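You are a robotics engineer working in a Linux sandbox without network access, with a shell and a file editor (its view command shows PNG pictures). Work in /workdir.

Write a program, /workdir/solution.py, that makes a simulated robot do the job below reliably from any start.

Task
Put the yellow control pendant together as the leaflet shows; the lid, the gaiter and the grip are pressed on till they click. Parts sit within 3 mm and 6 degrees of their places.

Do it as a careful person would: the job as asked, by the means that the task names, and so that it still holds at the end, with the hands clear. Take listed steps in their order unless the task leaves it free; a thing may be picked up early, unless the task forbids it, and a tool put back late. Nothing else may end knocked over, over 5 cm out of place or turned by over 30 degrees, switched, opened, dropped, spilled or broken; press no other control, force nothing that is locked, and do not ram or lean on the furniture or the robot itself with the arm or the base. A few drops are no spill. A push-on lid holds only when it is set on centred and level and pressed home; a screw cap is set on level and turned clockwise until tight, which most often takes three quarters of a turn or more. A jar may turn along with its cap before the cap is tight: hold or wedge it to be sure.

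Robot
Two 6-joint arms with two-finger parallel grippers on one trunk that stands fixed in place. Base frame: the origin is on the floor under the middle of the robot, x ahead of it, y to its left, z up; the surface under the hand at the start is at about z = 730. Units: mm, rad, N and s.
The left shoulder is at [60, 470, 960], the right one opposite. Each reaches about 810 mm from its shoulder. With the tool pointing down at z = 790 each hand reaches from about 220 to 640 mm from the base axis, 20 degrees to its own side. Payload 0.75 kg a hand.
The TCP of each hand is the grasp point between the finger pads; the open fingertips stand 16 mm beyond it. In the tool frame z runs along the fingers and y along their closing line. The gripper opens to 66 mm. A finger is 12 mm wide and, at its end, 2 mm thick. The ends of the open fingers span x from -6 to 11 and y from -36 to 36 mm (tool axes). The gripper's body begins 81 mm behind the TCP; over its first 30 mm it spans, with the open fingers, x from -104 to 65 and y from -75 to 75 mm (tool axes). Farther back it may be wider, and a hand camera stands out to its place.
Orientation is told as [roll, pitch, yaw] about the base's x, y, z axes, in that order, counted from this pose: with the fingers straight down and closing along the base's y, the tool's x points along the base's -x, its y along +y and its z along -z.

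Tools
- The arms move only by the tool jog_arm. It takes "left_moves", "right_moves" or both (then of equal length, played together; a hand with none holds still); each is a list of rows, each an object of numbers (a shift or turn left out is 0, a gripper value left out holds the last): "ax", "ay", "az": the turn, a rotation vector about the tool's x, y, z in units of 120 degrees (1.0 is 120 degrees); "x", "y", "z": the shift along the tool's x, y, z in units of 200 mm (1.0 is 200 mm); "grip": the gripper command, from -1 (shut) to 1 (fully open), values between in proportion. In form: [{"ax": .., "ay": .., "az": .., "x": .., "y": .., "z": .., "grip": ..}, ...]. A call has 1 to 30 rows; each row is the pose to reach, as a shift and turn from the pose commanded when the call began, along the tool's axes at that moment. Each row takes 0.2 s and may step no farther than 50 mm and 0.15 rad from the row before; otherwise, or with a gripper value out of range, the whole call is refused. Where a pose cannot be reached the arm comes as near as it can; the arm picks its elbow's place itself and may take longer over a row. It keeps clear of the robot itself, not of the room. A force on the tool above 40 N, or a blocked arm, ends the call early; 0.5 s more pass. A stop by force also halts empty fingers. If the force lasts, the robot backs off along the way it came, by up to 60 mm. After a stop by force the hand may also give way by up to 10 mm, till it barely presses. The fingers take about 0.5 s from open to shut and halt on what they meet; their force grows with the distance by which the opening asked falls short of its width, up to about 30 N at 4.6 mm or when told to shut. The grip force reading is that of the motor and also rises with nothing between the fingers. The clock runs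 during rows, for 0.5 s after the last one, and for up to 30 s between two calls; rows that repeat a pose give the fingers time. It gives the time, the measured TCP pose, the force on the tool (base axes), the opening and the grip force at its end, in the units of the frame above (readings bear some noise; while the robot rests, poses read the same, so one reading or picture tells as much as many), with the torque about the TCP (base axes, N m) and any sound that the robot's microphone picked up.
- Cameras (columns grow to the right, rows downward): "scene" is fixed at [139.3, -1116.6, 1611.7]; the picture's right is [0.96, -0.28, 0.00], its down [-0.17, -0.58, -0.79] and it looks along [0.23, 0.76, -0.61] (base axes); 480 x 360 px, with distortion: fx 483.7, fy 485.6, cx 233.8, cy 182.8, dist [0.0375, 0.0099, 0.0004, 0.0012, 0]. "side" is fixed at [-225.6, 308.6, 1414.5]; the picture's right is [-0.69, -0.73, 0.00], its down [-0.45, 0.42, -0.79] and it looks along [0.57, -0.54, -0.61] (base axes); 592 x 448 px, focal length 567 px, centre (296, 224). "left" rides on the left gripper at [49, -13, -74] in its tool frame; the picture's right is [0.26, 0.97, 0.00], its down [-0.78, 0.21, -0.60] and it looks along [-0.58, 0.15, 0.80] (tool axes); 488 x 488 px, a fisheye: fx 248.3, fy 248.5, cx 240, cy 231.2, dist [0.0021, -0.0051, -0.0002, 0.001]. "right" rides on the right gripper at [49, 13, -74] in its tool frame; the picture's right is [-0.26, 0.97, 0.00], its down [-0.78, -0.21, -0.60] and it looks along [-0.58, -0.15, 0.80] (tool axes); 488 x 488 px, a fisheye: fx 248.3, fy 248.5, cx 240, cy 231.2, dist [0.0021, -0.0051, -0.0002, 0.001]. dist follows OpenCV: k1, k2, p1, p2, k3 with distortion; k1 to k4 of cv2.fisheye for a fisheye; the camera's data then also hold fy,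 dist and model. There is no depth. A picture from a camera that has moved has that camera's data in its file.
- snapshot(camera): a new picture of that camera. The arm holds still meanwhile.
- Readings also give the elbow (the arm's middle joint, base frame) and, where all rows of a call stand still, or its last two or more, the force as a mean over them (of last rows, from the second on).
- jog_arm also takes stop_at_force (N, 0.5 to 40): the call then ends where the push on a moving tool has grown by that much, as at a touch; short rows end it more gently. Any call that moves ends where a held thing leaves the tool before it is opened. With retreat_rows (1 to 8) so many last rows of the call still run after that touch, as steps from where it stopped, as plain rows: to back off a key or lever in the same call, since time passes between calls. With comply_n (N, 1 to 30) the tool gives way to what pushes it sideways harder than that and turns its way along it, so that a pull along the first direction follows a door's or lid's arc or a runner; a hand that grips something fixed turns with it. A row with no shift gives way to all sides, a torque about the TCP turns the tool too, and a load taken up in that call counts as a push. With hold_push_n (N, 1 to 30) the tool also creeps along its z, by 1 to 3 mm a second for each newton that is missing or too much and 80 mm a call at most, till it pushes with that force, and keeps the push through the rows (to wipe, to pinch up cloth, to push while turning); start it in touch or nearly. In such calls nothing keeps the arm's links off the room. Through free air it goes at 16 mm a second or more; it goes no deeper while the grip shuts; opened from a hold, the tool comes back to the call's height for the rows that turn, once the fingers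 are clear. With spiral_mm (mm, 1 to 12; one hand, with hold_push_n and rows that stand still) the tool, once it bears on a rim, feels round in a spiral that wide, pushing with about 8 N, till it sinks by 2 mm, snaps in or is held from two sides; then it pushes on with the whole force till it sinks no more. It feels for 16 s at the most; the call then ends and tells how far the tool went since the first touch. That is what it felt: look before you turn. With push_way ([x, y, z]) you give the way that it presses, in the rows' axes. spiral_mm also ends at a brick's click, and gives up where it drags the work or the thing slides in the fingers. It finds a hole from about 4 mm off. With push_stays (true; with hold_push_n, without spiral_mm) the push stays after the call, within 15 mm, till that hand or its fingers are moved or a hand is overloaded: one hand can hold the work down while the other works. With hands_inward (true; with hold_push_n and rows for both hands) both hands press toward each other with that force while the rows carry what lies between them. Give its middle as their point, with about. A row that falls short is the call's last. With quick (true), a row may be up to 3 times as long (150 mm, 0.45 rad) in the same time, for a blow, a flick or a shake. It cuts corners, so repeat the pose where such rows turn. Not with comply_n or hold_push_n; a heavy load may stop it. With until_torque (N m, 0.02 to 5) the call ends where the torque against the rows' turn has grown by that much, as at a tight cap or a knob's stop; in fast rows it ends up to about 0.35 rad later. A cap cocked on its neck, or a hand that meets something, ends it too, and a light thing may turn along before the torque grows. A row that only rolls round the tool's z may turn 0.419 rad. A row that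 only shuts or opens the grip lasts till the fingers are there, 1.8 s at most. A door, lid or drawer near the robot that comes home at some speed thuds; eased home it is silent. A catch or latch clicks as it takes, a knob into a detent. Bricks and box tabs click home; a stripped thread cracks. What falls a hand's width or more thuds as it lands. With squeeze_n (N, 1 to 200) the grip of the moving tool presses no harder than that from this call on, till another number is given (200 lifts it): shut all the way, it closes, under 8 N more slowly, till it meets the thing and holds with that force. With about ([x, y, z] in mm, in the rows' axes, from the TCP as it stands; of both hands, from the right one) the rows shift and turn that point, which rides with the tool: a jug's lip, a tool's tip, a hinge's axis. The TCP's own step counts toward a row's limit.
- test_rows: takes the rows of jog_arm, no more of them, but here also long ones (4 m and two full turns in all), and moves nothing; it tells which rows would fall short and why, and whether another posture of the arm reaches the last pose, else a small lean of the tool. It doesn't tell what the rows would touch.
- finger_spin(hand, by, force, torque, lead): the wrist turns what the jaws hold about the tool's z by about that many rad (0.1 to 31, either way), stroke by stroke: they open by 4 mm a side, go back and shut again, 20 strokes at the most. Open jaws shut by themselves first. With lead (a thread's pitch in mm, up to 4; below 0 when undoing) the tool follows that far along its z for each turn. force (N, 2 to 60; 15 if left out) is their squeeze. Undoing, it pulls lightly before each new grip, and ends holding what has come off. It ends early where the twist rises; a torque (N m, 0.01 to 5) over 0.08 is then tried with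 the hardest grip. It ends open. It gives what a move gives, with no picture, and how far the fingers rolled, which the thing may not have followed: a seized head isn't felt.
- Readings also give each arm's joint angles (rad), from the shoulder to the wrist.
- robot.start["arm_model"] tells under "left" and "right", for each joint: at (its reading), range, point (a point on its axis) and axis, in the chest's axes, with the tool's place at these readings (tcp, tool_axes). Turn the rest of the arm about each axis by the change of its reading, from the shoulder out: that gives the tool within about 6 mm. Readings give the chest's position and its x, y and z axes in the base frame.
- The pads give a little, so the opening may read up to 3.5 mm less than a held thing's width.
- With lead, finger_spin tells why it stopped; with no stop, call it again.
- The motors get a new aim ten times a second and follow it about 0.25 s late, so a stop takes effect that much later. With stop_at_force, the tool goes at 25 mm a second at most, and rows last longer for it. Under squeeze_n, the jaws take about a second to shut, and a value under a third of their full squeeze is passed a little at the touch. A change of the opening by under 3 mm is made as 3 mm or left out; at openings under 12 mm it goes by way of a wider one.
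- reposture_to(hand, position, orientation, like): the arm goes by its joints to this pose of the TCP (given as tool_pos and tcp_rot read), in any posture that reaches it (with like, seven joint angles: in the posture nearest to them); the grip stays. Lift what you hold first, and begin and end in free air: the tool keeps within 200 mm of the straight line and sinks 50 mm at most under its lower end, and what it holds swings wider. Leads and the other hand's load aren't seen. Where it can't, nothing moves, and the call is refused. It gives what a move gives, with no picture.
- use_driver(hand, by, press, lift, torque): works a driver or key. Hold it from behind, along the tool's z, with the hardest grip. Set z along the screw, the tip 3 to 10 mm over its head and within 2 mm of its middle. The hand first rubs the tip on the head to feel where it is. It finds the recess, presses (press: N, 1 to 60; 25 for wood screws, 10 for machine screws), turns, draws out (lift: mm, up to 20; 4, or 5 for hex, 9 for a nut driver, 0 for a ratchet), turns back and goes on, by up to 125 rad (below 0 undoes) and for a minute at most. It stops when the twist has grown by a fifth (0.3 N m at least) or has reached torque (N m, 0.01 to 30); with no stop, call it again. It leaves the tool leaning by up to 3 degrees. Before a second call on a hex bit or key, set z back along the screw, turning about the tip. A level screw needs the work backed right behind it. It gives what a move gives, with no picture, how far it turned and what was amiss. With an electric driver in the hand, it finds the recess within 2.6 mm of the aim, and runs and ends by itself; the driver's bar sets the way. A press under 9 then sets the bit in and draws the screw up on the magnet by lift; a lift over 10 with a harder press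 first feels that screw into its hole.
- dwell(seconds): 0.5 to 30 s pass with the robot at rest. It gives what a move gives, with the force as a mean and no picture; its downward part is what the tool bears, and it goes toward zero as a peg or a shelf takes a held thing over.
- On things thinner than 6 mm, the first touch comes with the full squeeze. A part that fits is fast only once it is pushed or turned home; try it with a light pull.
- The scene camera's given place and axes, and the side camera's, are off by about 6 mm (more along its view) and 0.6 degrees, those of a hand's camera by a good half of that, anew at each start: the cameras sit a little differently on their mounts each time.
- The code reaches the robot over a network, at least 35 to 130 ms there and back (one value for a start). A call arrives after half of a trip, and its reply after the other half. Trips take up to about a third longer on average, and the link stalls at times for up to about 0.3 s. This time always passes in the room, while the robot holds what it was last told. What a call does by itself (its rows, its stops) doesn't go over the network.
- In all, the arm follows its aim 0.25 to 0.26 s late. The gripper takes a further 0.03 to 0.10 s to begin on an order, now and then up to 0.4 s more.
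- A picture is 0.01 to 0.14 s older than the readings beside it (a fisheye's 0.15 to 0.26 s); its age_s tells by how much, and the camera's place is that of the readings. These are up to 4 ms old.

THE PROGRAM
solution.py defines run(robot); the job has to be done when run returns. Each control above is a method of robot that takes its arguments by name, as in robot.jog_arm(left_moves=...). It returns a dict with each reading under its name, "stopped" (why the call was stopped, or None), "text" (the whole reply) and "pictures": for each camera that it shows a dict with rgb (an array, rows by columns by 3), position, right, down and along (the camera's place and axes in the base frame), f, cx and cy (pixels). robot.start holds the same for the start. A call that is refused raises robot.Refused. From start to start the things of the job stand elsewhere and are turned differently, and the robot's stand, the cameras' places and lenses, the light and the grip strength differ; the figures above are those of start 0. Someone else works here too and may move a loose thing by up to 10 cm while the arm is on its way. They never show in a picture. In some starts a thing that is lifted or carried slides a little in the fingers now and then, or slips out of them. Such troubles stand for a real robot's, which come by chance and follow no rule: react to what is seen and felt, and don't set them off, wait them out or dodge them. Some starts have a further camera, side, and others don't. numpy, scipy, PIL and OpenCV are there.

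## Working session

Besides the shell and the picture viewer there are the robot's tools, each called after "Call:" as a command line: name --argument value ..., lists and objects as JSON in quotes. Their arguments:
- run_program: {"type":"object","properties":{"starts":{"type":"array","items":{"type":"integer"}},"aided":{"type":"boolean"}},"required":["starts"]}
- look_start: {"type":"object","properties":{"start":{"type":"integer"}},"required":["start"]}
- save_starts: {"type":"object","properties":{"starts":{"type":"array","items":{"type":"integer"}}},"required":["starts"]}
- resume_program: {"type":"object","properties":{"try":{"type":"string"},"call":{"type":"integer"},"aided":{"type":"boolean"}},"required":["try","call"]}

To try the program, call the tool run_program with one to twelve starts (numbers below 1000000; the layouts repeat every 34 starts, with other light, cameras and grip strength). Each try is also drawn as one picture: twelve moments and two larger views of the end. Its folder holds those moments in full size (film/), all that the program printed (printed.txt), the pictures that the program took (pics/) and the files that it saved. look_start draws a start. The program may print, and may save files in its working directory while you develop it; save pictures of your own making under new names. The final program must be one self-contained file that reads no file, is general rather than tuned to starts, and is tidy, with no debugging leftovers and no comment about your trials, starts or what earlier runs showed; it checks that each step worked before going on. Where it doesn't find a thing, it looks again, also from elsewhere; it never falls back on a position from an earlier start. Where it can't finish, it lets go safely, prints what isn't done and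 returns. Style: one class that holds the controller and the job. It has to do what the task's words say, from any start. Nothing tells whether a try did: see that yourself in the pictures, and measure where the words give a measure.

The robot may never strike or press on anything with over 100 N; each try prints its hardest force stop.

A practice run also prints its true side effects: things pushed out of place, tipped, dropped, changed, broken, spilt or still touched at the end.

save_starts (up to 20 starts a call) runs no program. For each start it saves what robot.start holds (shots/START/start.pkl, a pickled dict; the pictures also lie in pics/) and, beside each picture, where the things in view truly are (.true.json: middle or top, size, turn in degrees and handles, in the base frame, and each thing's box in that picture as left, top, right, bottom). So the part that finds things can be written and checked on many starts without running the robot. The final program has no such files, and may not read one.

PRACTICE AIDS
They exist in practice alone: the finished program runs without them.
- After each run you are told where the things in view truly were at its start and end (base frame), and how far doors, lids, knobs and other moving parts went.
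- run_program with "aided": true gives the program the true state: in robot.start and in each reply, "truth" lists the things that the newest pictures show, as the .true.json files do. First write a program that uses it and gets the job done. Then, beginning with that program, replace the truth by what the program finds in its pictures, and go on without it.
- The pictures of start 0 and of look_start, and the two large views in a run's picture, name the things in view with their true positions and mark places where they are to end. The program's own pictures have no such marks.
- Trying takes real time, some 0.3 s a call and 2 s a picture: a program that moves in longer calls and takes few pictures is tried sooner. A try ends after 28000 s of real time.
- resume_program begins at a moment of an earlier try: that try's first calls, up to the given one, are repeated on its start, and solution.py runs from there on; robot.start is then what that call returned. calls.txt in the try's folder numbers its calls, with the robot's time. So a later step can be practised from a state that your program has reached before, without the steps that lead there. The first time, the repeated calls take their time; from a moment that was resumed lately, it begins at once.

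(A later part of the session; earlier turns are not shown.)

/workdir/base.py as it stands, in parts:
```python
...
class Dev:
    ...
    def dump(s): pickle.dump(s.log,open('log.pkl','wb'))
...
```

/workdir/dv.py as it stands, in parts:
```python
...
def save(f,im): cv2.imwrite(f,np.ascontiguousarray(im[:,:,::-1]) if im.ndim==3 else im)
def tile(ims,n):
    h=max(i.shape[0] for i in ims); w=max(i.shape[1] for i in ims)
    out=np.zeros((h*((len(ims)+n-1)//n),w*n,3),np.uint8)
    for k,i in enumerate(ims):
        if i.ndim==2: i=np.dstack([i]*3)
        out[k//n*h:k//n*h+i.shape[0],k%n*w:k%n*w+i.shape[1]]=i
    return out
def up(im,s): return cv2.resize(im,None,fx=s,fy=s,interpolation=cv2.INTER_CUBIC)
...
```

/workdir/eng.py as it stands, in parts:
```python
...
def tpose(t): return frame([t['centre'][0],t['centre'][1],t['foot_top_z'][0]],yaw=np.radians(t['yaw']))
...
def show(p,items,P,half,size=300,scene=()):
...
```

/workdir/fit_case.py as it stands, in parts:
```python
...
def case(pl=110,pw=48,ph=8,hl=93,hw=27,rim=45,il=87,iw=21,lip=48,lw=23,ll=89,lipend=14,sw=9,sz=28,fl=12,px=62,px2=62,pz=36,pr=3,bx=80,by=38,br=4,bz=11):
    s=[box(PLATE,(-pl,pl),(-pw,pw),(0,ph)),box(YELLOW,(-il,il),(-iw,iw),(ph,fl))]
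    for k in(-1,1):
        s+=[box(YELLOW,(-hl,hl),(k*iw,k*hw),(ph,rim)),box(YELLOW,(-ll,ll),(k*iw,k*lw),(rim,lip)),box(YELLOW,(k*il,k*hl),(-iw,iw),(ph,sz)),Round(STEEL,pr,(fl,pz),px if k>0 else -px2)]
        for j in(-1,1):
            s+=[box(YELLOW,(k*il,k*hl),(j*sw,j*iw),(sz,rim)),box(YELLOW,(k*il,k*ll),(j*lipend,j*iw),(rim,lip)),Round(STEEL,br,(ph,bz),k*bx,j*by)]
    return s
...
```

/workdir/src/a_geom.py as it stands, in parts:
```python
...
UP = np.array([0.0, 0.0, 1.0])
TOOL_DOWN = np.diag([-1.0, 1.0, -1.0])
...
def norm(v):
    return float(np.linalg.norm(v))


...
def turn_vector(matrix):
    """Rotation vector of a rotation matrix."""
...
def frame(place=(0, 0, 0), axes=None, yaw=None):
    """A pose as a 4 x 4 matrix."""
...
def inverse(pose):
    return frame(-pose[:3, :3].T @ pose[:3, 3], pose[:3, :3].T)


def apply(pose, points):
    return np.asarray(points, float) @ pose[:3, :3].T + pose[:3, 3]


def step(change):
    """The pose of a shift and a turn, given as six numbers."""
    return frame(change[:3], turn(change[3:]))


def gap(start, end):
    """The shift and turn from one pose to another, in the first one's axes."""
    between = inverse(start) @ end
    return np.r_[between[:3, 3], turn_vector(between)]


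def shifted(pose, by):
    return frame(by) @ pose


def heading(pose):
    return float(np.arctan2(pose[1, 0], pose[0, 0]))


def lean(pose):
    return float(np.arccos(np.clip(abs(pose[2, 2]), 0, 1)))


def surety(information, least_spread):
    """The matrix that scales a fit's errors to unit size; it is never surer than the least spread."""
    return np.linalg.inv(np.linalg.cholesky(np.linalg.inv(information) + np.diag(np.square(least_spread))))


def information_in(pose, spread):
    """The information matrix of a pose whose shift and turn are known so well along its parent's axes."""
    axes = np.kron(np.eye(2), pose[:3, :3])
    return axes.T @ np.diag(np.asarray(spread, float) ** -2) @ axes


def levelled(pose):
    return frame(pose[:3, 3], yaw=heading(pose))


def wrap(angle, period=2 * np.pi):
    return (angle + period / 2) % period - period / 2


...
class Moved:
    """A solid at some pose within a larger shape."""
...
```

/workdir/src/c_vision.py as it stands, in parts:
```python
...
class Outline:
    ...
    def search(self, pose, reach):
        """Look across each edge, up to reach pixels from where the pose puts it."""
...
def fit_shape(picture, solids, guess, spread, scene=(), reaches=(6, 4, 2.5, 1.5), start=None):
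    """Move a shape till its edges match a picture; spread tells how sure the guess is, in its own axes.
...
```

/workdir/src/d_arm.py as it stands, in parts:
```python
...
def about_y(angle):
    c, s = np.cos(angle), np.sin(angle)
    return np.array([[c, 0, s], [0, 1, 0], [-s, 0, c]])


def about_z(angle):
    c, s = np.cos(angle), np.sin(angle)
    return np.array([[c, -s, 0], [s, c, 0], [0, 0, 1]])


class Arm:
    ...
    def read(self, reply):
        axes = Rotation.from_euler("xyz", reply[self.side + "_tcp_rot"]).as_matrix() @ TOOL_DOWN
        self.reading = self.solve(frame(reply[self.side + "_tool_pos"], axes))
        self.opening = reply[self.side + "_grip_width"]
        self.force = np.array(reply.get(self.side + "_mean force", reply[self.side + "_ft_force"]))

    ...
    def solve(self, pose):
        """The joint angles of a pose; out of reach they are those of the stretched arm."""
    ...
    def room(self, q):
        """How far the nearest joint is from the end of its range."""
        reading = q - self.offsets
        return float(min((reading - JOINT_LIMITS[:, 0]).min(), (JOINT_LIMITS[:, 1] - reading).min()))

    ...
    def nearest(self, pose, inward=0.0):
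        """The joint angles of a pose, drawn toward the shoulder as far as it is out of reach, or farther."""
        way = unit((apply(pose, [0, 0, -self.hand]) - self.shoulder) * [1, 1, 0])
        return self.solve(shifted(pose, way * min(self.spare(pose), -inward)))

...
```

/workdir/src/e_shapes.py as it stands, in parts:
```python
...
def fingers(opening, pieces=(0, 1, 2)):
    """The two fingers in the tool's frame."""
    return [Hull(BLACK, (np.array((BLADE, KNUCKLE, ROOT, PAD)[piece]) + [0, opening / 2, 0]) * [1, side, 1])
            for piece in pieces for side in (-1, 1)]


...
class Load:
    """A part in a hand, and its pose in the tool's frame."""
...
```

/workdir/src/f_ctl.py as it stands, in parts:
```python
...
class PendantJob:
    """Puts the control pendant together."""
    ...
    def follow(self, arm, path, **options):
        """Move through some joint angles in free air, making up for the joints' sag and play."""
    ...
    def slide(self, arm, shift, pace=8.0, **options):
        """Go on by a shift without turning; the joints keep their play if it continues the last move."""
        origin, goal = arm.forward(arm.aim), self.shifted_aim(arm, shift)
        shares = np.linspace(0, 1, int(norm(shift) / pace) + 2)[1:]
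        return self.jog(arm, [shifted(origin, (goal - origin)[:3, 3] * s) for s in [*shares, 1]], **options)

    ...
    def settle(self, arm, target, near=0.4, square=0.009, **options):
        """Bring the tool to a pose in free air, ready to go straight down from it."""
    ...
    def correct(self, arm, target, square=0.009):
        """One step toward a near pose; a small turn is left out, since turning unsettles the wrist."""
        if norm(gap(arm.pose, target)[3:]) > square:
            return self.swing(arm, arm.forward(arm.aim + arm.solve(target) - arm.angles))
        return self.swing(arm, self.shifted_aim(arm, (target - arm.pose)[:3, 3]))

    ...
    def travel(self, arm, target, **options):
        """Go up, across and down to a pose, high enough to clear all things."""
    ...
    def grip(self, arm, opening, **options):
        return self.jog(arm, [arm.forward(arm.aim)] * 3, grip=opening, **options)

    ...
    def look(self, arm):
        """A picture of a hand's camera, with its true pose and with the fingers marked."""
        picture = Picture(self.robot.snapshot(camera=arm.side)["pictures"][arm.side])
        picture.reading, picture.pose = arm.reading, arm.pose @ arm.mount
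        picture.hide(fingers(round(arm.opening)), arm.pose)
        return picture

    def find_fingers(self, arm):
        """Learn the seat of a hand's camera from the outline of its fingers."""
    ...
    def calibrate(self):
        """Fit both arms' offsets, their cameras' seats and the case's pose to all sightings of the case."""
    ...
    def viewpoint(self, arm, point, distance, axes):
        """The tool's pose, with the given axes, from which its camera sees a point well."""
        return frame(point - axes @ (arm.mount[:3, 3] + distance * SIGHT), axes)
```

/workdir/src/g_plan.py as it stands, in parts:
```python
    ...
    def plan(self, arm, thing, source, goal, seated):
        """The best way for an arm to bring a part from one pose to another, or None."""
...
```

```bash
cd /workdir && python - <<'E'
s=open('src/a_geom.py').read()
i=s.index('def information_in'); j=s.index('def levelled')
s=s[:i]+'''def information_in(pose, spread, pivot):
    """The information matrix of a pose that may shift and turn so much about a point and along the axes of its parent."""
    rates = np.kron(np.eye(2), pose[:3, :3])
    rates[:3, 3:] = np.cross(pose[:3, :3].T, pivot - pose[:3, 3]).T
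    return rates.T @ np.diag(np.asarray(spread, float) ** -2) @ rates


'''+s[j:]
open('src/a_geom.py','w').write(s)
E
cat > src/h_job.py <<'E'

    # ------------------------------------------------------------ seeing things

    def refit(self, thing, picture, reaches=(12, 8, 5, 3, 1.5)):
        """Fit a loose thing's pose to a picture; tells how well they agree."""
        spread = (4, 4, 2, 0.08, 0.08, 0.1) if thing.kind is BOARD else (4, 4, 0.3, 0.003, 0.003, 0.1)
        thing.pose, agreement, _ = fit_shape(picture, thing.kind.solids, thing.pose, spread, self.scene(thing), reaches)
        return agreement

    def see_load(self, arm, picture):
        """Fit the pose of a held part in the fingers."""
        load = arm.load
        prior = information_in(load.pose, (1.5, 0.3, 0.7, 0.01, 0.04, 0.02), FINGERTIP)
        pose, agreement, _ = fit_shape(picture, load.thing.kind.solids, arm.pose @ load.pose, prior, self.scene())
        self.note('load', agreement, gap(load.pose, inverse(arm.pose) @ pose) * [1, 1, 1, 1e3, 1e3, 1e3])
        load.pose = inverse(arm.pose) @ pose
        return agreement

    def see_work(self, arm, picture):
        """Where the case seems to stand, seen from this posture of the arm, as a change to its known pose."""
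        solids = [Moved(solid, inverse(self.case.pose) @ thing.pose)
                  for thing in self.things if thing.placed for solid in thing.kind.solids]
        scene = self.scene(*(thing for thing in self.things if thing.placed))
        if arm.load:
            scene.append((arm.load.thing.kind.solids, arm.pose @ arm.load.pose))
        pose, agreement, _ = fit_shape(picture, solids, self.case.pose, (1.5, 1.5, 1, 0.004, 0.004, 0.01), scene)
        self.note('work', agreement, gap(self.case.pose, pose) * [1, 1, 1, 1e3, 1e3, 1e3])
        return pose @ inverse(self.case.pose)

    # ------------------------------------------------------------ handling parts

    def take(self, thing, plan):
        """Pick a part up."""
        arm, kind, grasp = plan.arm, thing.kind, plan.grasp

        def tool(height):
            return shifted(thing.pose @ plan.first_turn @ plan.hold, height * UP)

        sunk = kind.height - grasp.point[2] + grasp.bite
        self.travel(arm, tool(sunk + 25), grip=OPEN)
        before = thing.pose
        agreement = self.refit(thing, self.look(arm))
        self.note('pick', kind.name, agreement, gap(before, thing.pose), np.degrees(lean(plan.hold)))
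        approach = min(sunk, 14) + 3
        self.grip(arm, grasp.width + 2 * plan.margin)
        self.follow(arm, [arm.nearest(tool(h)) for h in np.linspace(sunk + 20, approach + 6, 4)])
        self.settle(arm, tool(approach), near=0.9)
        self.slide(arm, (tool(-0.4) - arm.pose)[:3, 3] * UP)
        self.note('at grasp', gap(arm.pose, tool(0)), arm.force)
        self.grip(arm, 0, squeeze_n=kind.squeeze)
        self.grip(arm, 0)
        self.note('closed', arm.opening, self.reply[arm.side + '_grasp_force'], gap(arm.pose, tool(0)), arm.force)
        nominal = inverse(plan.hold)
        off = apply(inverse(arm.pose) @ thing.pose @ plan.first_turn, grasp.point) - apply(nominal, grasp.point)
        arm.load = Load(thing, shifted(nominal, off * [1, 0, 1]), arm.opening)
        self.follow(arm, [arm.nearest(tool(h)) for h in (3, 12, 30)])
        self.see_load(arm, self.look(arm))

    def let_go(self, arm, rise):
        """Open a little and go straight up."""
        load = arm.load
        load.thing.pose = arm.pose @ load.pose
        self.grip(arm, min(OPEN, load.width + 6))
        arm.load = None
        self.follow(arm, [arm.nearest(shifted(arm.pose, h * UP)) for h in np.linspace(0, rise, 5)[1:]])

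    def set_aside(self, plan, spot):
        """Stand the held part on the table."""
        arm = plan.arm
        target = spot @ plan.last_turn @ inverse(arm.load.pose)
        self.travel(arm, shifted(target, 20 * UP))
        self.settle(arm, shifted(target, 8 * UP), near=1.5)
        self.slide(arm, ((target - arm.pose)[2, 3] - 1.5) * UP)
        self.note('aside', gap(arm.pose, target), arm.force)
        thing = arm.load.thing
        self.let_go(arm, thing.kind.height + 15)
        thing.pose = frame([*thing.pose[:2, 3], TABLE_HEIGHT], yaw=heading(thing.pose))

    def insert(self, thing, plan):
        """Bring the held part to its seat."""
        arm, kind = plan.arm, thing.kind
        drift = np.eye(4)

        def tool(height):
            return shifted(drift @ thing.goal @ plan.last_turn, height * UP) @ inverse(arm.load.pose)

        def miss():
            part, goal = arm.pose @ arm.load.pose, drift @ thing.goal @ plan.last_turn
            return np.r_[part[:3, 3] - goal[:3, 3], turn_vector(part[:3, :3] @ goal[:3, :3].T) * 1e3]

        self.travel(arm, tool(max(kind.arrival, kind.hover + 6)))
        self.settle(arm, tool(kind.hover), near=1.0)
        for _ in range(2):
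            picture = self.look(arm)
            self.see_load(arm, picture)
            drift = self.see_work(arm, picture)
            self.note('hover', miss())
            for _ in range(5):
                if norm(miss()[:2]) < 0.3 and norm(miss()[3:]) < 12:
                    break
                self.correct(arm, arm.pose @ step(0.7 * gap(arm.pose, tool(kind.hover))), 0.007)
                self.note('   ', miss())
        for height in (kind.entry + 1, kind.entry - 3, (kind.entry - 3 + kind.drop) / 2, kind.drop - 2):
            self.slide(arm, (height - miss()[2]) * UP)
            self.note('down', height, miss(), arm.force, self.reply['stopped'], arm.opening)
            if miss()[2] > height + 2.2 and height > kind.drop:
                self.note('BLOCKED')
                break
        self.look(arm)
        self.let_go(arm, kind.arrival + 10)
        thing.pose = thing.goal
        thing.placed = True
        self.grip(arm, OPEN)
        picture = self.look(arm)
        drift = self.see_work(arm, picture)
        pose, agreement, _ = fit_shape(picture, kind.solids, drift @ thing.pose, (2, 2, 2, .05, .05, .05), self.scene(thing))
        self.note('placed', agreement, gap(drift @ thing.pose, pose))
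E
cat >> eng.py <<'E'
NAMES={'slot grommet':GROMMET,'damper ring':DAMPER,'joystick board':BOARD,'rubber keypad':KEYPAD,'lid gasket':GASKET,'pendant lid':LID,'stick gaiter':GAITER,'clamp collar':COLLAR,'stick grip':GRIP,'pendant case':CASE,'wooden board rest':REST,'pendant leaflet':LEAFLET}
def fill(J,tr):
    for t in tr:
        if t['name'] in NAMES:
            for th in J.things:
                if th.kind is NAMES[t['name']] and th.pose is None: th.pose=tpose(t); break
class Spy:
    """counts calls, prints sounds, stops and truth changes"""
    def __init__(s,robot,n=0): s.robot=robot; s.start=robot.start; s.Refused=robot.Refused; s.n=n; s.pics=0; s.last={}; s.truth=robot.start.get('truth')
    def __getattr__(s,name):
        f=getattr(s.robot,name)
        def g(**k):
            s.n+=1; r=f(**k)
            if r.get('stopped'): print('   STOP',s.n,r['stopped'])
            for l in r.get('text','').splitlines():
                if re.search('sound|click|thud|heard|microph',l,re.I): print('   SOUND',s.n,l[:200])
            if name=='snapshot':
                s.pics+=1
                if r.get('truth'): s.truth=r['truth']
            return r
        return g
import re
def true_seats(J,names=None):
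    tr=J.robot.truth
    if not tr: return
    try: J.robot.case=tpose(thing(tr,'pendant case'))
    except Exception: pass
    for t in tr:
        if t['name'] in NAMES and NAMES[t['name']].grasps and (names is None or NAMES[t['name']] in names):
            print('   TRUE',t['name'],apply(inverse(J.robot.case),t['centre']),'yaw',wrap(t['yaw']-np.degrees(heading(J.robot.case)),360),'tilt',t['tilt'],t['foot_top_z'])
def checkpoint(J,name):
    r=J.robot; J.robot=None
    for t in J.things: t.kind=t.kind.name
    pickle.dump((J,r.n),open(f'ck_{name}.pkl','wb')); KINDS={k.name:k for k in NAMES.values()}
    for t in J.things: t.kind=KINDS[t.kind]
    J.robot=r; print('CHECKPOINT',name,'call',r.n)
def restore(robot,f):
    J,n=pickle.load(open(f,'rb')); KINDS={k.name:k for k in NAMES.values()}
    for t in J.things: t.kind=KINDS[t.kind]
    J.robot=Spy(robot,n); return J
_fit=fit_shape; _count=[0]
def overlays(on=True):
    def fit(picture,solids,guess,spread,scene=(),*a,**k):
        r=_fit(picture,solids,guess,spread,scene,*a,**k)
        if picture.fisheye:
            P=apply(r[0],np.mean([s.middle for s in solids],0)); half=max(22,1.15*max(norm(apply(r[0],s.middle)-P)+s.radius*.8 for s in solids))
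            im=show(picture,[(solids,r[0])],P,min(half,norm(P-picture.pose[:3,3])*.85),330,scene); _count[0]+=1
            cv2.putText(im,'%d: %.2f'%(_count[0],r[1]),(4,16),0,.5,(255,255,255),1); dv.save('f%03d.jpg'%_count[0],im); print('  fit#%d'%_count[0],end=' ')
        return r
    globals()['fit_shape']=fit if on else _fit
E
cat > mos.py <<'E'
import sys,cv2,dv,glob
d=sorted(glob.glob('runs/'+sys.argv[1]+'*'))[-1]; ids=[]
for a in sys.argv[2:]:
    ids+=list(range(int(a.split('-')[0]),int(a.split('-')[-1])+1))
ims=[cv2.imread(f'{d}/f{i:03d}.jpg')[:,:,::-1] for i in ids]
dv.save('v/a.png',dv.tile(ims,4 if len(ims)!=6 else 3))
E
cat > solution.py <<'E'
import sys; sys.path.insert(0,'/workdir')
from eng import *
overlays()
def axes(az,tilt,yaw): return about_z(az)@about_y(-tilt)@about_z(yaw-az)@TOOL_DOWN
def run(robot):
    J=PendantJob(Spy(robot)); tr=robot.start['truth']; R,L=J.right,J.left; fill(J,tr); true0=J.case.pose
    J.travel(L,frame([330,300,950],TOOL_DOWN)); J.travel(R,frame([330,-330,950],TOOL_DOWN))
    J.find_fingers(L); J.find_fingers(R)
    def cal(arm,views):
        for d,tilt,side,yaw in views:
            P=J.case.pose[:3,3]+30*UP; az=np.arctan2(*(P-arm.shoulder)[1::-1]); T=J.viewpoint(arm,P,d,axes(az+side,tilt,az+yaw))
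            if arm.room(arm.solve(T))<.03: print('skip'); continue
            J.travel(arm,T); p=J.look(arm); n=len(arm.sightings)
            T,a,inf=fit_shape(p,CASE.solids,J.case.pose,(15,15,15,.08,.08,.08),reaches=(24,18,12,8,6,4,2.5,1.5) if n<2 else (8,5,3,1.5))
            print('case',a,gap(J.case.pose,T))
            if a>.35: arm.sightings.append((p.reading,inverse(p.pose)@T,surety(inf,[.15]*3+[.001]*3))); J.calibrate()
    cal(R,[(260,0,0,-.7),(220,0,0,.8),(200,.5,0,0),(200,.45,1.5,-1.5),(200,.45,-1.5,1.5),(200,.3,3.1,-2.3)])
    J.travel(R,frame([330,-330,950],TOOL_DOWN))
    cal(L,[(330,.5,0,0),(330,.6,0,1.2),(330,.6,0,-1.2)])
    J.travel(L,frame([330,300,950],TOOL_DOWN))
    checkpoint(J,'cal')
    for i,p in enumerate(J.parts[:4]):
        pl=J.plan(R,p,p.pose,p.goal,True); J.take(p,pl); J.insert(p,pl); true_seats(J,[p.kind]); checkpoint(J,str(i))
E
python -c "import solution"
```

```text
(no output)
```

Call:
run_program --starts '[9]' --aided true

```text
start 9: the program ran to its end; ended at 298 s after 166 calls; force stops 0; side effects: none; picture: runs/012_start9/film.png
truly, at the start (base frame, mm): pendant case middle [420.0, -120.0, 754.0], turned -93.0 degrees; slot grommet middle [305.0, -92.0, 739.0], turned 56.0 degrees; damper ring middle [305.0, -226.0, 736.0], turned -5.0 degrees; slot grommet middle [420.0, -288.0, 739.0], turned 146.0 degrees; damper ring middle [532.0, -399.0, 736.0], turned -166.0 degrees; joystick board middle [400.0, 126.0, 779.0], turned -76.0 degrees; rubber keypad middle [412.0, -349.0, 744.0], turned -92.0 degrees; lid gasket middle [508.0, 139.0, 744.0], turned -88.0 degrees; clamp collar middle [256.0, -299.0, 734.0], turned 2.0 degrees; pendant lid middle [269.0, 81.0, 738.0], turned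 -102.0 degrees; stick gaiter middle [506.0, -297.0, 747.0], turned -117.0 degrees; stick grip middle [279.0, -152.0, 743.0], turned 17.0 degrees; wooden board rest middle [470.0, 138.0, 736.0], turned -88.0 degrees; pendant leaflet middle [672.0, -84.0, 863.0], turned -89.0 degrees
truly, at the end (base frame, mm): pendant case middle [420.0, -120.0, 754.0], turned -93.0 degrees; slot grommet middle [424.0, -30.0, 765.0], turned -93.0 degrees; damper ring middle [422.0, -58.0, 752.0], turned 77.0 degrees; slot grommet middle [415.0, -210.0, 765.0], turned -93.0 degrees; damper ring middle [417.0, -182.0, 752.0], turned 54.0 degrees; joystick board middle [400.0, 126.0, 779.0], turned -76.0 degrees; rubber keypad middle [412.0, -349.0, 744.0], turned -92.0 degrees; lid gasket middle [508.0, 139.0, 744.0], turned -88.0 degrees; clamp collar middle [256.0, -299.0, 734.0], turned 2.0 degrees; pendant lid middle [269.0, 81.0, 738.0], turned -102.0 degrees; stick gaiter middle [506.0, -297.0, 747.0], turned -117.0 degrees; stick grip middle [279.0, -152.0, 743.0], turned 17.0 degrees; pendant leaflet middle [672.0, -84.0, 863.0], turned -89.0 degrees; wooden board rest middle [470.0, 138.0, 736.0], turned -88.0 degrees
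5]     [ 0.04  0.14 30.74 -1.33 -6.03 -0.19]
  fit#25 [230.5] load 0.616 [-0.   -0.05 -0.08 -4.43 -0.06 -0.03]
  fit#26 [230.5] work 0.68 [-0.1   0.08 -0.19  1.08  0.28  0.22]
[230.5] hover [-0.36  0.14 30.31 -0.67 -7.16 -1.2 ]
[233.2]     [-0.13 -0.21 31.7   1.64 -8.69 -0.83]
[234.2] down 27.5 [-0.21 -0.11 26.98  1.34 -6.59 -0.58] [0.5 0.4 1.5] None 13.1
[235.2] down 23.5 [-0.18  0.52 24.27  1.79 -8.56 -0.36] [0.5 0.5 1.6] None 13.1
[236.7] down 18.8 [-0.03 -0.05 18.55  1.9  -8.35  0.08] [1.4 0.7 1.6] None 14.2
[237.7] down 12 [-0.06  0.18 13.02  2.2  -9.17  1.49] [1.  0.9 1.3] None 14.4
  fit#27 [242.3] work 0.694 [-0.11 -0.04 -0.03 -1.78 -1.86 -1.38]
  fit#28 [242.3] placed 0.294 [-0.15 -0.17 -0.04  0.    0.   -0.  ]
   TRUE damper ring [-62.02  -1.25  22.  ] yaw 170.0 tilt 0 [746.0, 758.0]
   TRUE damper ring [272.76 126.45   6.  ] yaw -73.0 tilt 0 [730.0, 742.0]
CHECKPOINT 2 call 134
[242.3] travel right [ 531.52 -397.06  782.2 ] 1 27.0
  fit#29 [247.1] pick damper ring 0.956 [ 3.03  5.61 -0.05 -0.    0.    0.06] 0
[261.5] at grasp [ 0.27  0.72 -0.5  -0.01 -0.   -0.01] [-2.7  0.1  1. ]
[265.3] closed 13.7 9.1 [ 1.36  1.07 -0.67  0.    0.   -0.01] [-2.79 -0.66  0.74]
  fit#30 [266.7] load 0.286 [ -0.06  -1.25  -0.07 -24.85  -0.63   0.4 ]
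[266.7] travel right [ 419.56 -187.59  802.69] 2 26.5
  fit#31 [277.8] load 0.523 [ 0.01 -0.69 -0.03  3.22  0.41 -0.04]
  fit#32 [277.8] work 0.653 [-0.51  0.49  0.01 -4.97 -1.8  -1.01]
[277.8] hover [ 0.59 -0.82 31.49 -3.99 -4.92 -0.23]
[280.4]     [ 0.6   0.38 30.99 -3.99 -4.94  1.75]
[282.9]     [-0.75 -0.73 30.3  -5.17 -2.39 -0.11]
[285.3]     [-0.44  0.45 31.38 -1.4  -3.77 -2.25]
[287.7]     [ 0.54 -0.42 31.57  0.51 -4.15  0.72]
[290.1]     [ 0.18 -0.45 30.27 -0.7  -1.62 -0.21]
  fit#33 [290.1] load 0.58 [ 0.31  0.17 -0.39  6.83  2.42  0.58]
  fit#34 [290.1] work 0.65 [-0.23  0.52  0.03 -5.1  -1.46 -1.97]
[290.1] hover [ 0.16  0.19 29.89 -1.16  5.51  1.32]
[291.3] down 27.5 [-0.16  0.21 27.58 -1.04  5.59  1.5 ] [-0.4 -0.7  0.9] None 13.7
[292.4] down 23.5 [ 0.16  0.53 24.57 -1.57  3.75  1.73] [ 0.7 -1.1  3.7] None 13.7
[293.4] down 18.8 [ 0.34  0.48 23.15  0.42  3.23  1.84] [-2.4 -3.6  9.7] None 13.5
[293.4] BLOCKED
  fit#35 [297.9] work 0.798 [-0.24  0.49 -0.01 -2.88  1.21 -0.82]
  fit#36 [297.9] placed 0.597 [ 0.22  0.24 -0.1  -0.01 -0.01  0.  ]
   TRUE damper ring [-62.02  -1.25  22.  ] yaw 170.0 tilt 0 [746.0, 758.0]
   TRUE damper ring [62.07  0.25 22.  ] yaw 147.0 tilt 0 [746.0, 758.0]
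CHECKPOINT 3 call 166
```

```bash
cd /workdir && sed -n '20,120p' runs/012_start9/printed.txt | cut -c1-190; python mos.py 012 14-17 22-23 26 28 30 33 34 36
```

```text
case 0.6842064370121528 [-0.81 -0.12  0.19  0.    0.   -0.  ]
[33.4] calib [ 0.    0.39 -0.43 -2.24  1.44  0.01] [0. 0. 0. 0. 0. 0.] [ 420.55 -126.15  729.78] -93.3 0.68
[33.4] travel right [434.64 -98.59 876.07] 1 30.0
case 0.7357880292964504 [-0.41  0.68  0.41 -0.    0.   -0.  ]
[41.8] calib [-0.    0.52 -0.67 -2.22  1.53 -0.07] [0. 0. 0. 0. 0. 0.] [ 421.12 -125.53  729.77] -93.3 0.794
[41.8] travel right [ 330. -330.  950.] 1 30.0
[46.3] travel left [355.01   7.67 960.78] 1 30.0
case 0.7517741167684934 [-10.84  -5.32  -4.96  -0.02  -0.     0.  ]
[49.6] calib [ 0.02  0.53 -0.68 -2.22  1.53 -0.07] [-0.13 -0.18 -0.45  0.   -0.37  0.05] [ 421.04 -125.37  729.78] -93.2 1.95
[49.6] travel left [315.35  -2.92 950.6 ] 1 30.0
case 0.7144981330356105 [-5.28  2.83 -0.75  0.   -0.03 -0.01]
[53.1] calib [ 0.07  0.52 -0.7  -2.22  1.54 -0.  ] [-0.38  0.46 -0.86  0.28 -0.98  0.06] [ 420.83 -125.    729.93] -93.3 1.08
[53.1] travel left [379.04  13.57 964.05] 1 30.0
case 0.841410106075394 [-1.39  1.73  2.86 -0.   -0.    0.  ]
[58.8] calib [ 0.06  0.53 -0.7  -2.22  1.53  0.12] [-0.6   0.65 -0.91  0.8  -0.96 -0.14] [ 420.84 -124.96  729.85] -93.5 1.24
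[58.8] travel left [330. 300. 950.] 1 30.0
CHECKPOINT cal call 31
[64.2] travel right [308.14 -94.12 787.59] 1 30.0
  fit#5 [68.0] pick slot grommet 0.831 [-2.58 -3.43 -0.05 -0.    0.   -0.02] 10.0
[78.3] at grasp [-0.47 -0.88  0.02 -0.   -0.   -0.  ] [-0.8 -1.4  0.7]
[81.3] closed 13.4 18.4 [-0.68 -1.17 -0.41 -0.01  0.    0.  ] [-1.67 -2.12  0.8 ]
  fit#6 [82.7] load 0.932 [-0.02 -0.08 -0.19 -1.93  0.29 -1.08]
[82.7] travel right [423.28 -34.96 806.73] 2 25.6
  fit#7 [97.2] load 0.606 [-0.    0.11 -0.01  5.37  0.33 -0.57]
  fit#8 [97.2] work 0.685 [ 0.09 -0.43  0.19  0.81 -0.26 -0.1 ]
[97.2] hover [ 0.99  0.29 25.7   3.39 -4.09 -0.57]
[99.8]     [ 0.2   0.4  25.3   3.46 -4.22 -2.5 ]
[102.2]     [ 0.1   0.5  25.2   3.46 -4.23 -2.5 ]
[104.6]     [ 0.09  0.41 24.19  3.45 -4.11 -0.4 ]
[107.0]     [-0.01 -0.71 24.31  2.49 -4.09 -2.5 ]
[109.4]     [-0.2  -0.48 25.4   3.47 -4.17 -2.38]
  fit#9 [109.4] load 0.638 [-0.01  0.05  0.07  2.99  0.2  -0.4 ]
  fit#10 [109.4] work 0.786 [ 0.12 -0.64  0.13 -0.89  0.51 -1.9 ]
[109.4] hover [-0.15 -0.43 25.46  2.61 -8.83 -0.99]
[112.1]     [  0.99   1.18  26.06   4.41 -11.02  -0.81]
[114.5]     [-1.77 -1.74 22.58 -9.49  3.   -1.54]
[116.9]     [ 1.25  0.78 26.14  1.83 -4.86 -3.65]
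[119.3]     [ 0.8   1.14 26.34  3.69 -7.02 -3.18]
[121.7]     [-0.49 -0.06 24.65  1.76 -6.78 -1.23]
[122.7] down 19 [-0.03  0.1  19.02  3.8  -6.79 -1.45] [0.9 0.  0.1] None 13.4
[123.7] down 15 [ 0.3   0.62 16.41  4.7  -8.88 -2.07] [ 1.1 -0.3  1.5] None 13.4
[124.9] down 7.5 [-0.05  0.23  7.69  2.81 -8.44  2.21] [ 0.5 -0.9  1.4] None 13.4
[126.1] down -2 [-0.34 -0.07 -0.94  2.09 -6.28  0.57] [-2.5 -1.7  7.1] None 13.4
  fit#11 [130.7] work 0.779 [ 0.36 -0.43  0.33 -0.62 -1.17 -1.62]
  fit#12 [130.7] placed 0.47 [-0.75 -0.14 -0.63  0.    0.04 -0.01]
   TRUE slot grommet [-90.09  -0.72  35.  ] yaw 0.0 tilt 0 [756.0, 774.0]
   TRUE slot grommet [167.77   8.79   9.  ] yaw -121.0 tilt 0 [730.0, 748.0]
CHECKPOINT 0 call 69
[130.7] travel right [ 421.12 -286.34  788.1 ] 2 30.0
  fit#13 [136.1] pick slot grommet 0.83 [-2.53  4.21 -0.07 -0.    0.   -0.01] 0
[144.6] at grasp [-0.18 -0.22 -0.4  -0.   -0.    0.  ] [-2.2 -0.9  2. ]
[147.7] closed 13.4 19.5 [ 1.53 -0.62 -0.56 -0.    0.   -0.  ] [-1.01 -0.27  0.16]
  fit#14 [149.1] load 0.942 [-0.02 -2.   -0.45 -0.76  2.08 -1.55]
[149.1] travel right [ 413.81 -214.67  807.23] 2 30.0
  fit#15 [159.9] load 0.74 [-0.06 -0.09 -0.14 -0.8   0.42  1.73]
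  fit#16 [159.9] work 0.546 [-0.32  0.51 -0.01 -0.39  1.14 -1.92]
[159.9] hover [-0.45 -0.29 25.15 -1.5   3.08  4.76]
[162.6]     [ 0.07  0.33 25.24 -0.59  2.    4.76]
[165.0]     [-0.6  -0.93 24.56 -3.36  5.24  4.71]
[167.4]     [ 0.05  0.41 24.74 -1.52  3.12  6.73]
[169.9]     [ 0.45  0.15 25.43  0.41  1.99  4.76]
[172.3]     [-0.28 -0.39 24.94 -1.43  4.12  4.74]
  fit#17 [172.3] load 0.735 [-0.02  0.01 -0.03  0.92  0.44 -1.97]
  fit#18 [172.3] work 0.54 [-0.21  0.43 -0.16 -0.99  1.26 -1.27]
[172.3] hover [-0.26 -0.26 25.08 -1.21  2.58  2.11]
[175.0]     [ 0.35  0.42 25.58 -1.28  2.51  2.01]
[177.4]     [-0.01  0.14 25.18 -1.36  0.52  2.14]
[178.4] down 19 [ 0.03  0.2  18.85 -1.04  0.77  2.6 ] [ 0.2 -0.5  0.3] None 13.4
[179.4] down 15 [ 0.2   0.32 16.33 -0.92  0.86  2.77] [-1.   0.2  3.2] None 13.4
[180.6] down 7.5 [-0.1   0.42  6.37 -0.4   1.25  3.5 ] [ 0.9  0.5 -0.3] None 13.4
[181.8] down -2 [-0.07  0.59 -0.17 -0.07  1.5   3.94] [ 0.2 -1.4  7.2] None 13.4
  fit#19 [186.6] work 0.614 [-0.13  0.56  0.33  0.76 -0.07 -1.21]
  fit#20 [186.6] placed 0.627 [ 0.28 -0.54 -0.66 -0.   -0.    0.01]
   TRUE slot grommet [-90.09  -0.72  35.  ] yaw 0.0 tilt 0 [756.0, 774.0]
   TRUE slot grommet [90.14 -0.28 35.  ] yaw 0.0 tilt 0 [756.0, 774.0]
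CHECKPOINT 1 call 102
[186.6] travel right [ 304.98 -225.89  782.36] 2 30.0
  fit#21 [196.7] pick damper ring 0.955 [-0.04 -4.02 -0.03 -0.    0.    0.01] 10.0
[207.7] at grasp [-0.21 -0.14 -0.67 -0.   -0.01 -0.  ] [-1.8 -1.7  0.4]
[211.3] closed 13.3 7.8 [-1.05 -1.07 -0.55 -0.   -0.01 -0.  ] [-1.28 -1.03  1.97]
  fit#22 [212.8] load 0.777 [ -0.07  -0.3   -0.15 -12.81  -0.77  -0.49]
[212.8] travel right [423.4  -63.23 802.95] 2 26.6
  fit#23 [225.3] load 0.625 [  0.02  -0.07   0.04 -10.64   0.25   0.18]
  fit#24 [225.3] work 0.663 [-0.05 -0.48 -0.52 -2.1  -0.19 -0.76]
[225.3] hover [  0.6    0.17  30.92   3.55 -10.16  -1.28]
[228.1]     [ 1.25 -0.02 31.43  0.98 -7.61 -1.85]
[230.5]     [ 0.04  0.14 30.74 -1.33 -6.03 -0.19]
  fit#25 [230.5] load 0.616 [-0.   -0.05 -0.08 -4.43 -0.06 -0.03]
  fit#26 [230.5] work 0.68 [-0.1   0.08 -0.19  1.08  0.28  0.22]
[230.5] hover [-0.36  0.14 30.31 -0.67 -7.16 -1.2 ]
[233.2]     [-0.13 -0.21 31.7   1.64 -8.69 -0.83]
[234.2] down 27.5 [-0.21 -0.11 26.98  1.34 -6.59 -0.58] [0.5 0.4 1.5] None 13.1
[235.2] down 23.5 [-0.18  0.52 24.27  1.79 -8.56 -0.36] [0.5 0.5 1.6] None 13.1
[236.7] down 18.8 [-0.03 -0.05 18.55  1.9  -8.35  0.08] [1.4 0.7 1.6] None 14.2
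[237.7] down 12 [-0.06  0.18 13.02  2.2  -9.17  1.49] [1.  0.9 1.3] None 14.4
  fit#27 [242.3] work 0.694 [-0.11 -0.04 -0.03 -1.78 -1.86 -1.38]
  fit#28 [242.3] placed 0.294 [-0.15 -0.17 -0.04  0.    0.   -0.  ]
   TRUE damper ring [-62.02  -1.25  22.  ] yaw 170.0 tilt 0 [746.0, 758.0]
   TRUE damper ring [272.76 126.45   6.  ] yaw -73.0 tilt 0 [730.0, 742.0]
CHECKPOINT 2 call 134
[242.3] travel right [ 531.52 -397.06  782.2 ] 1 27.0
```

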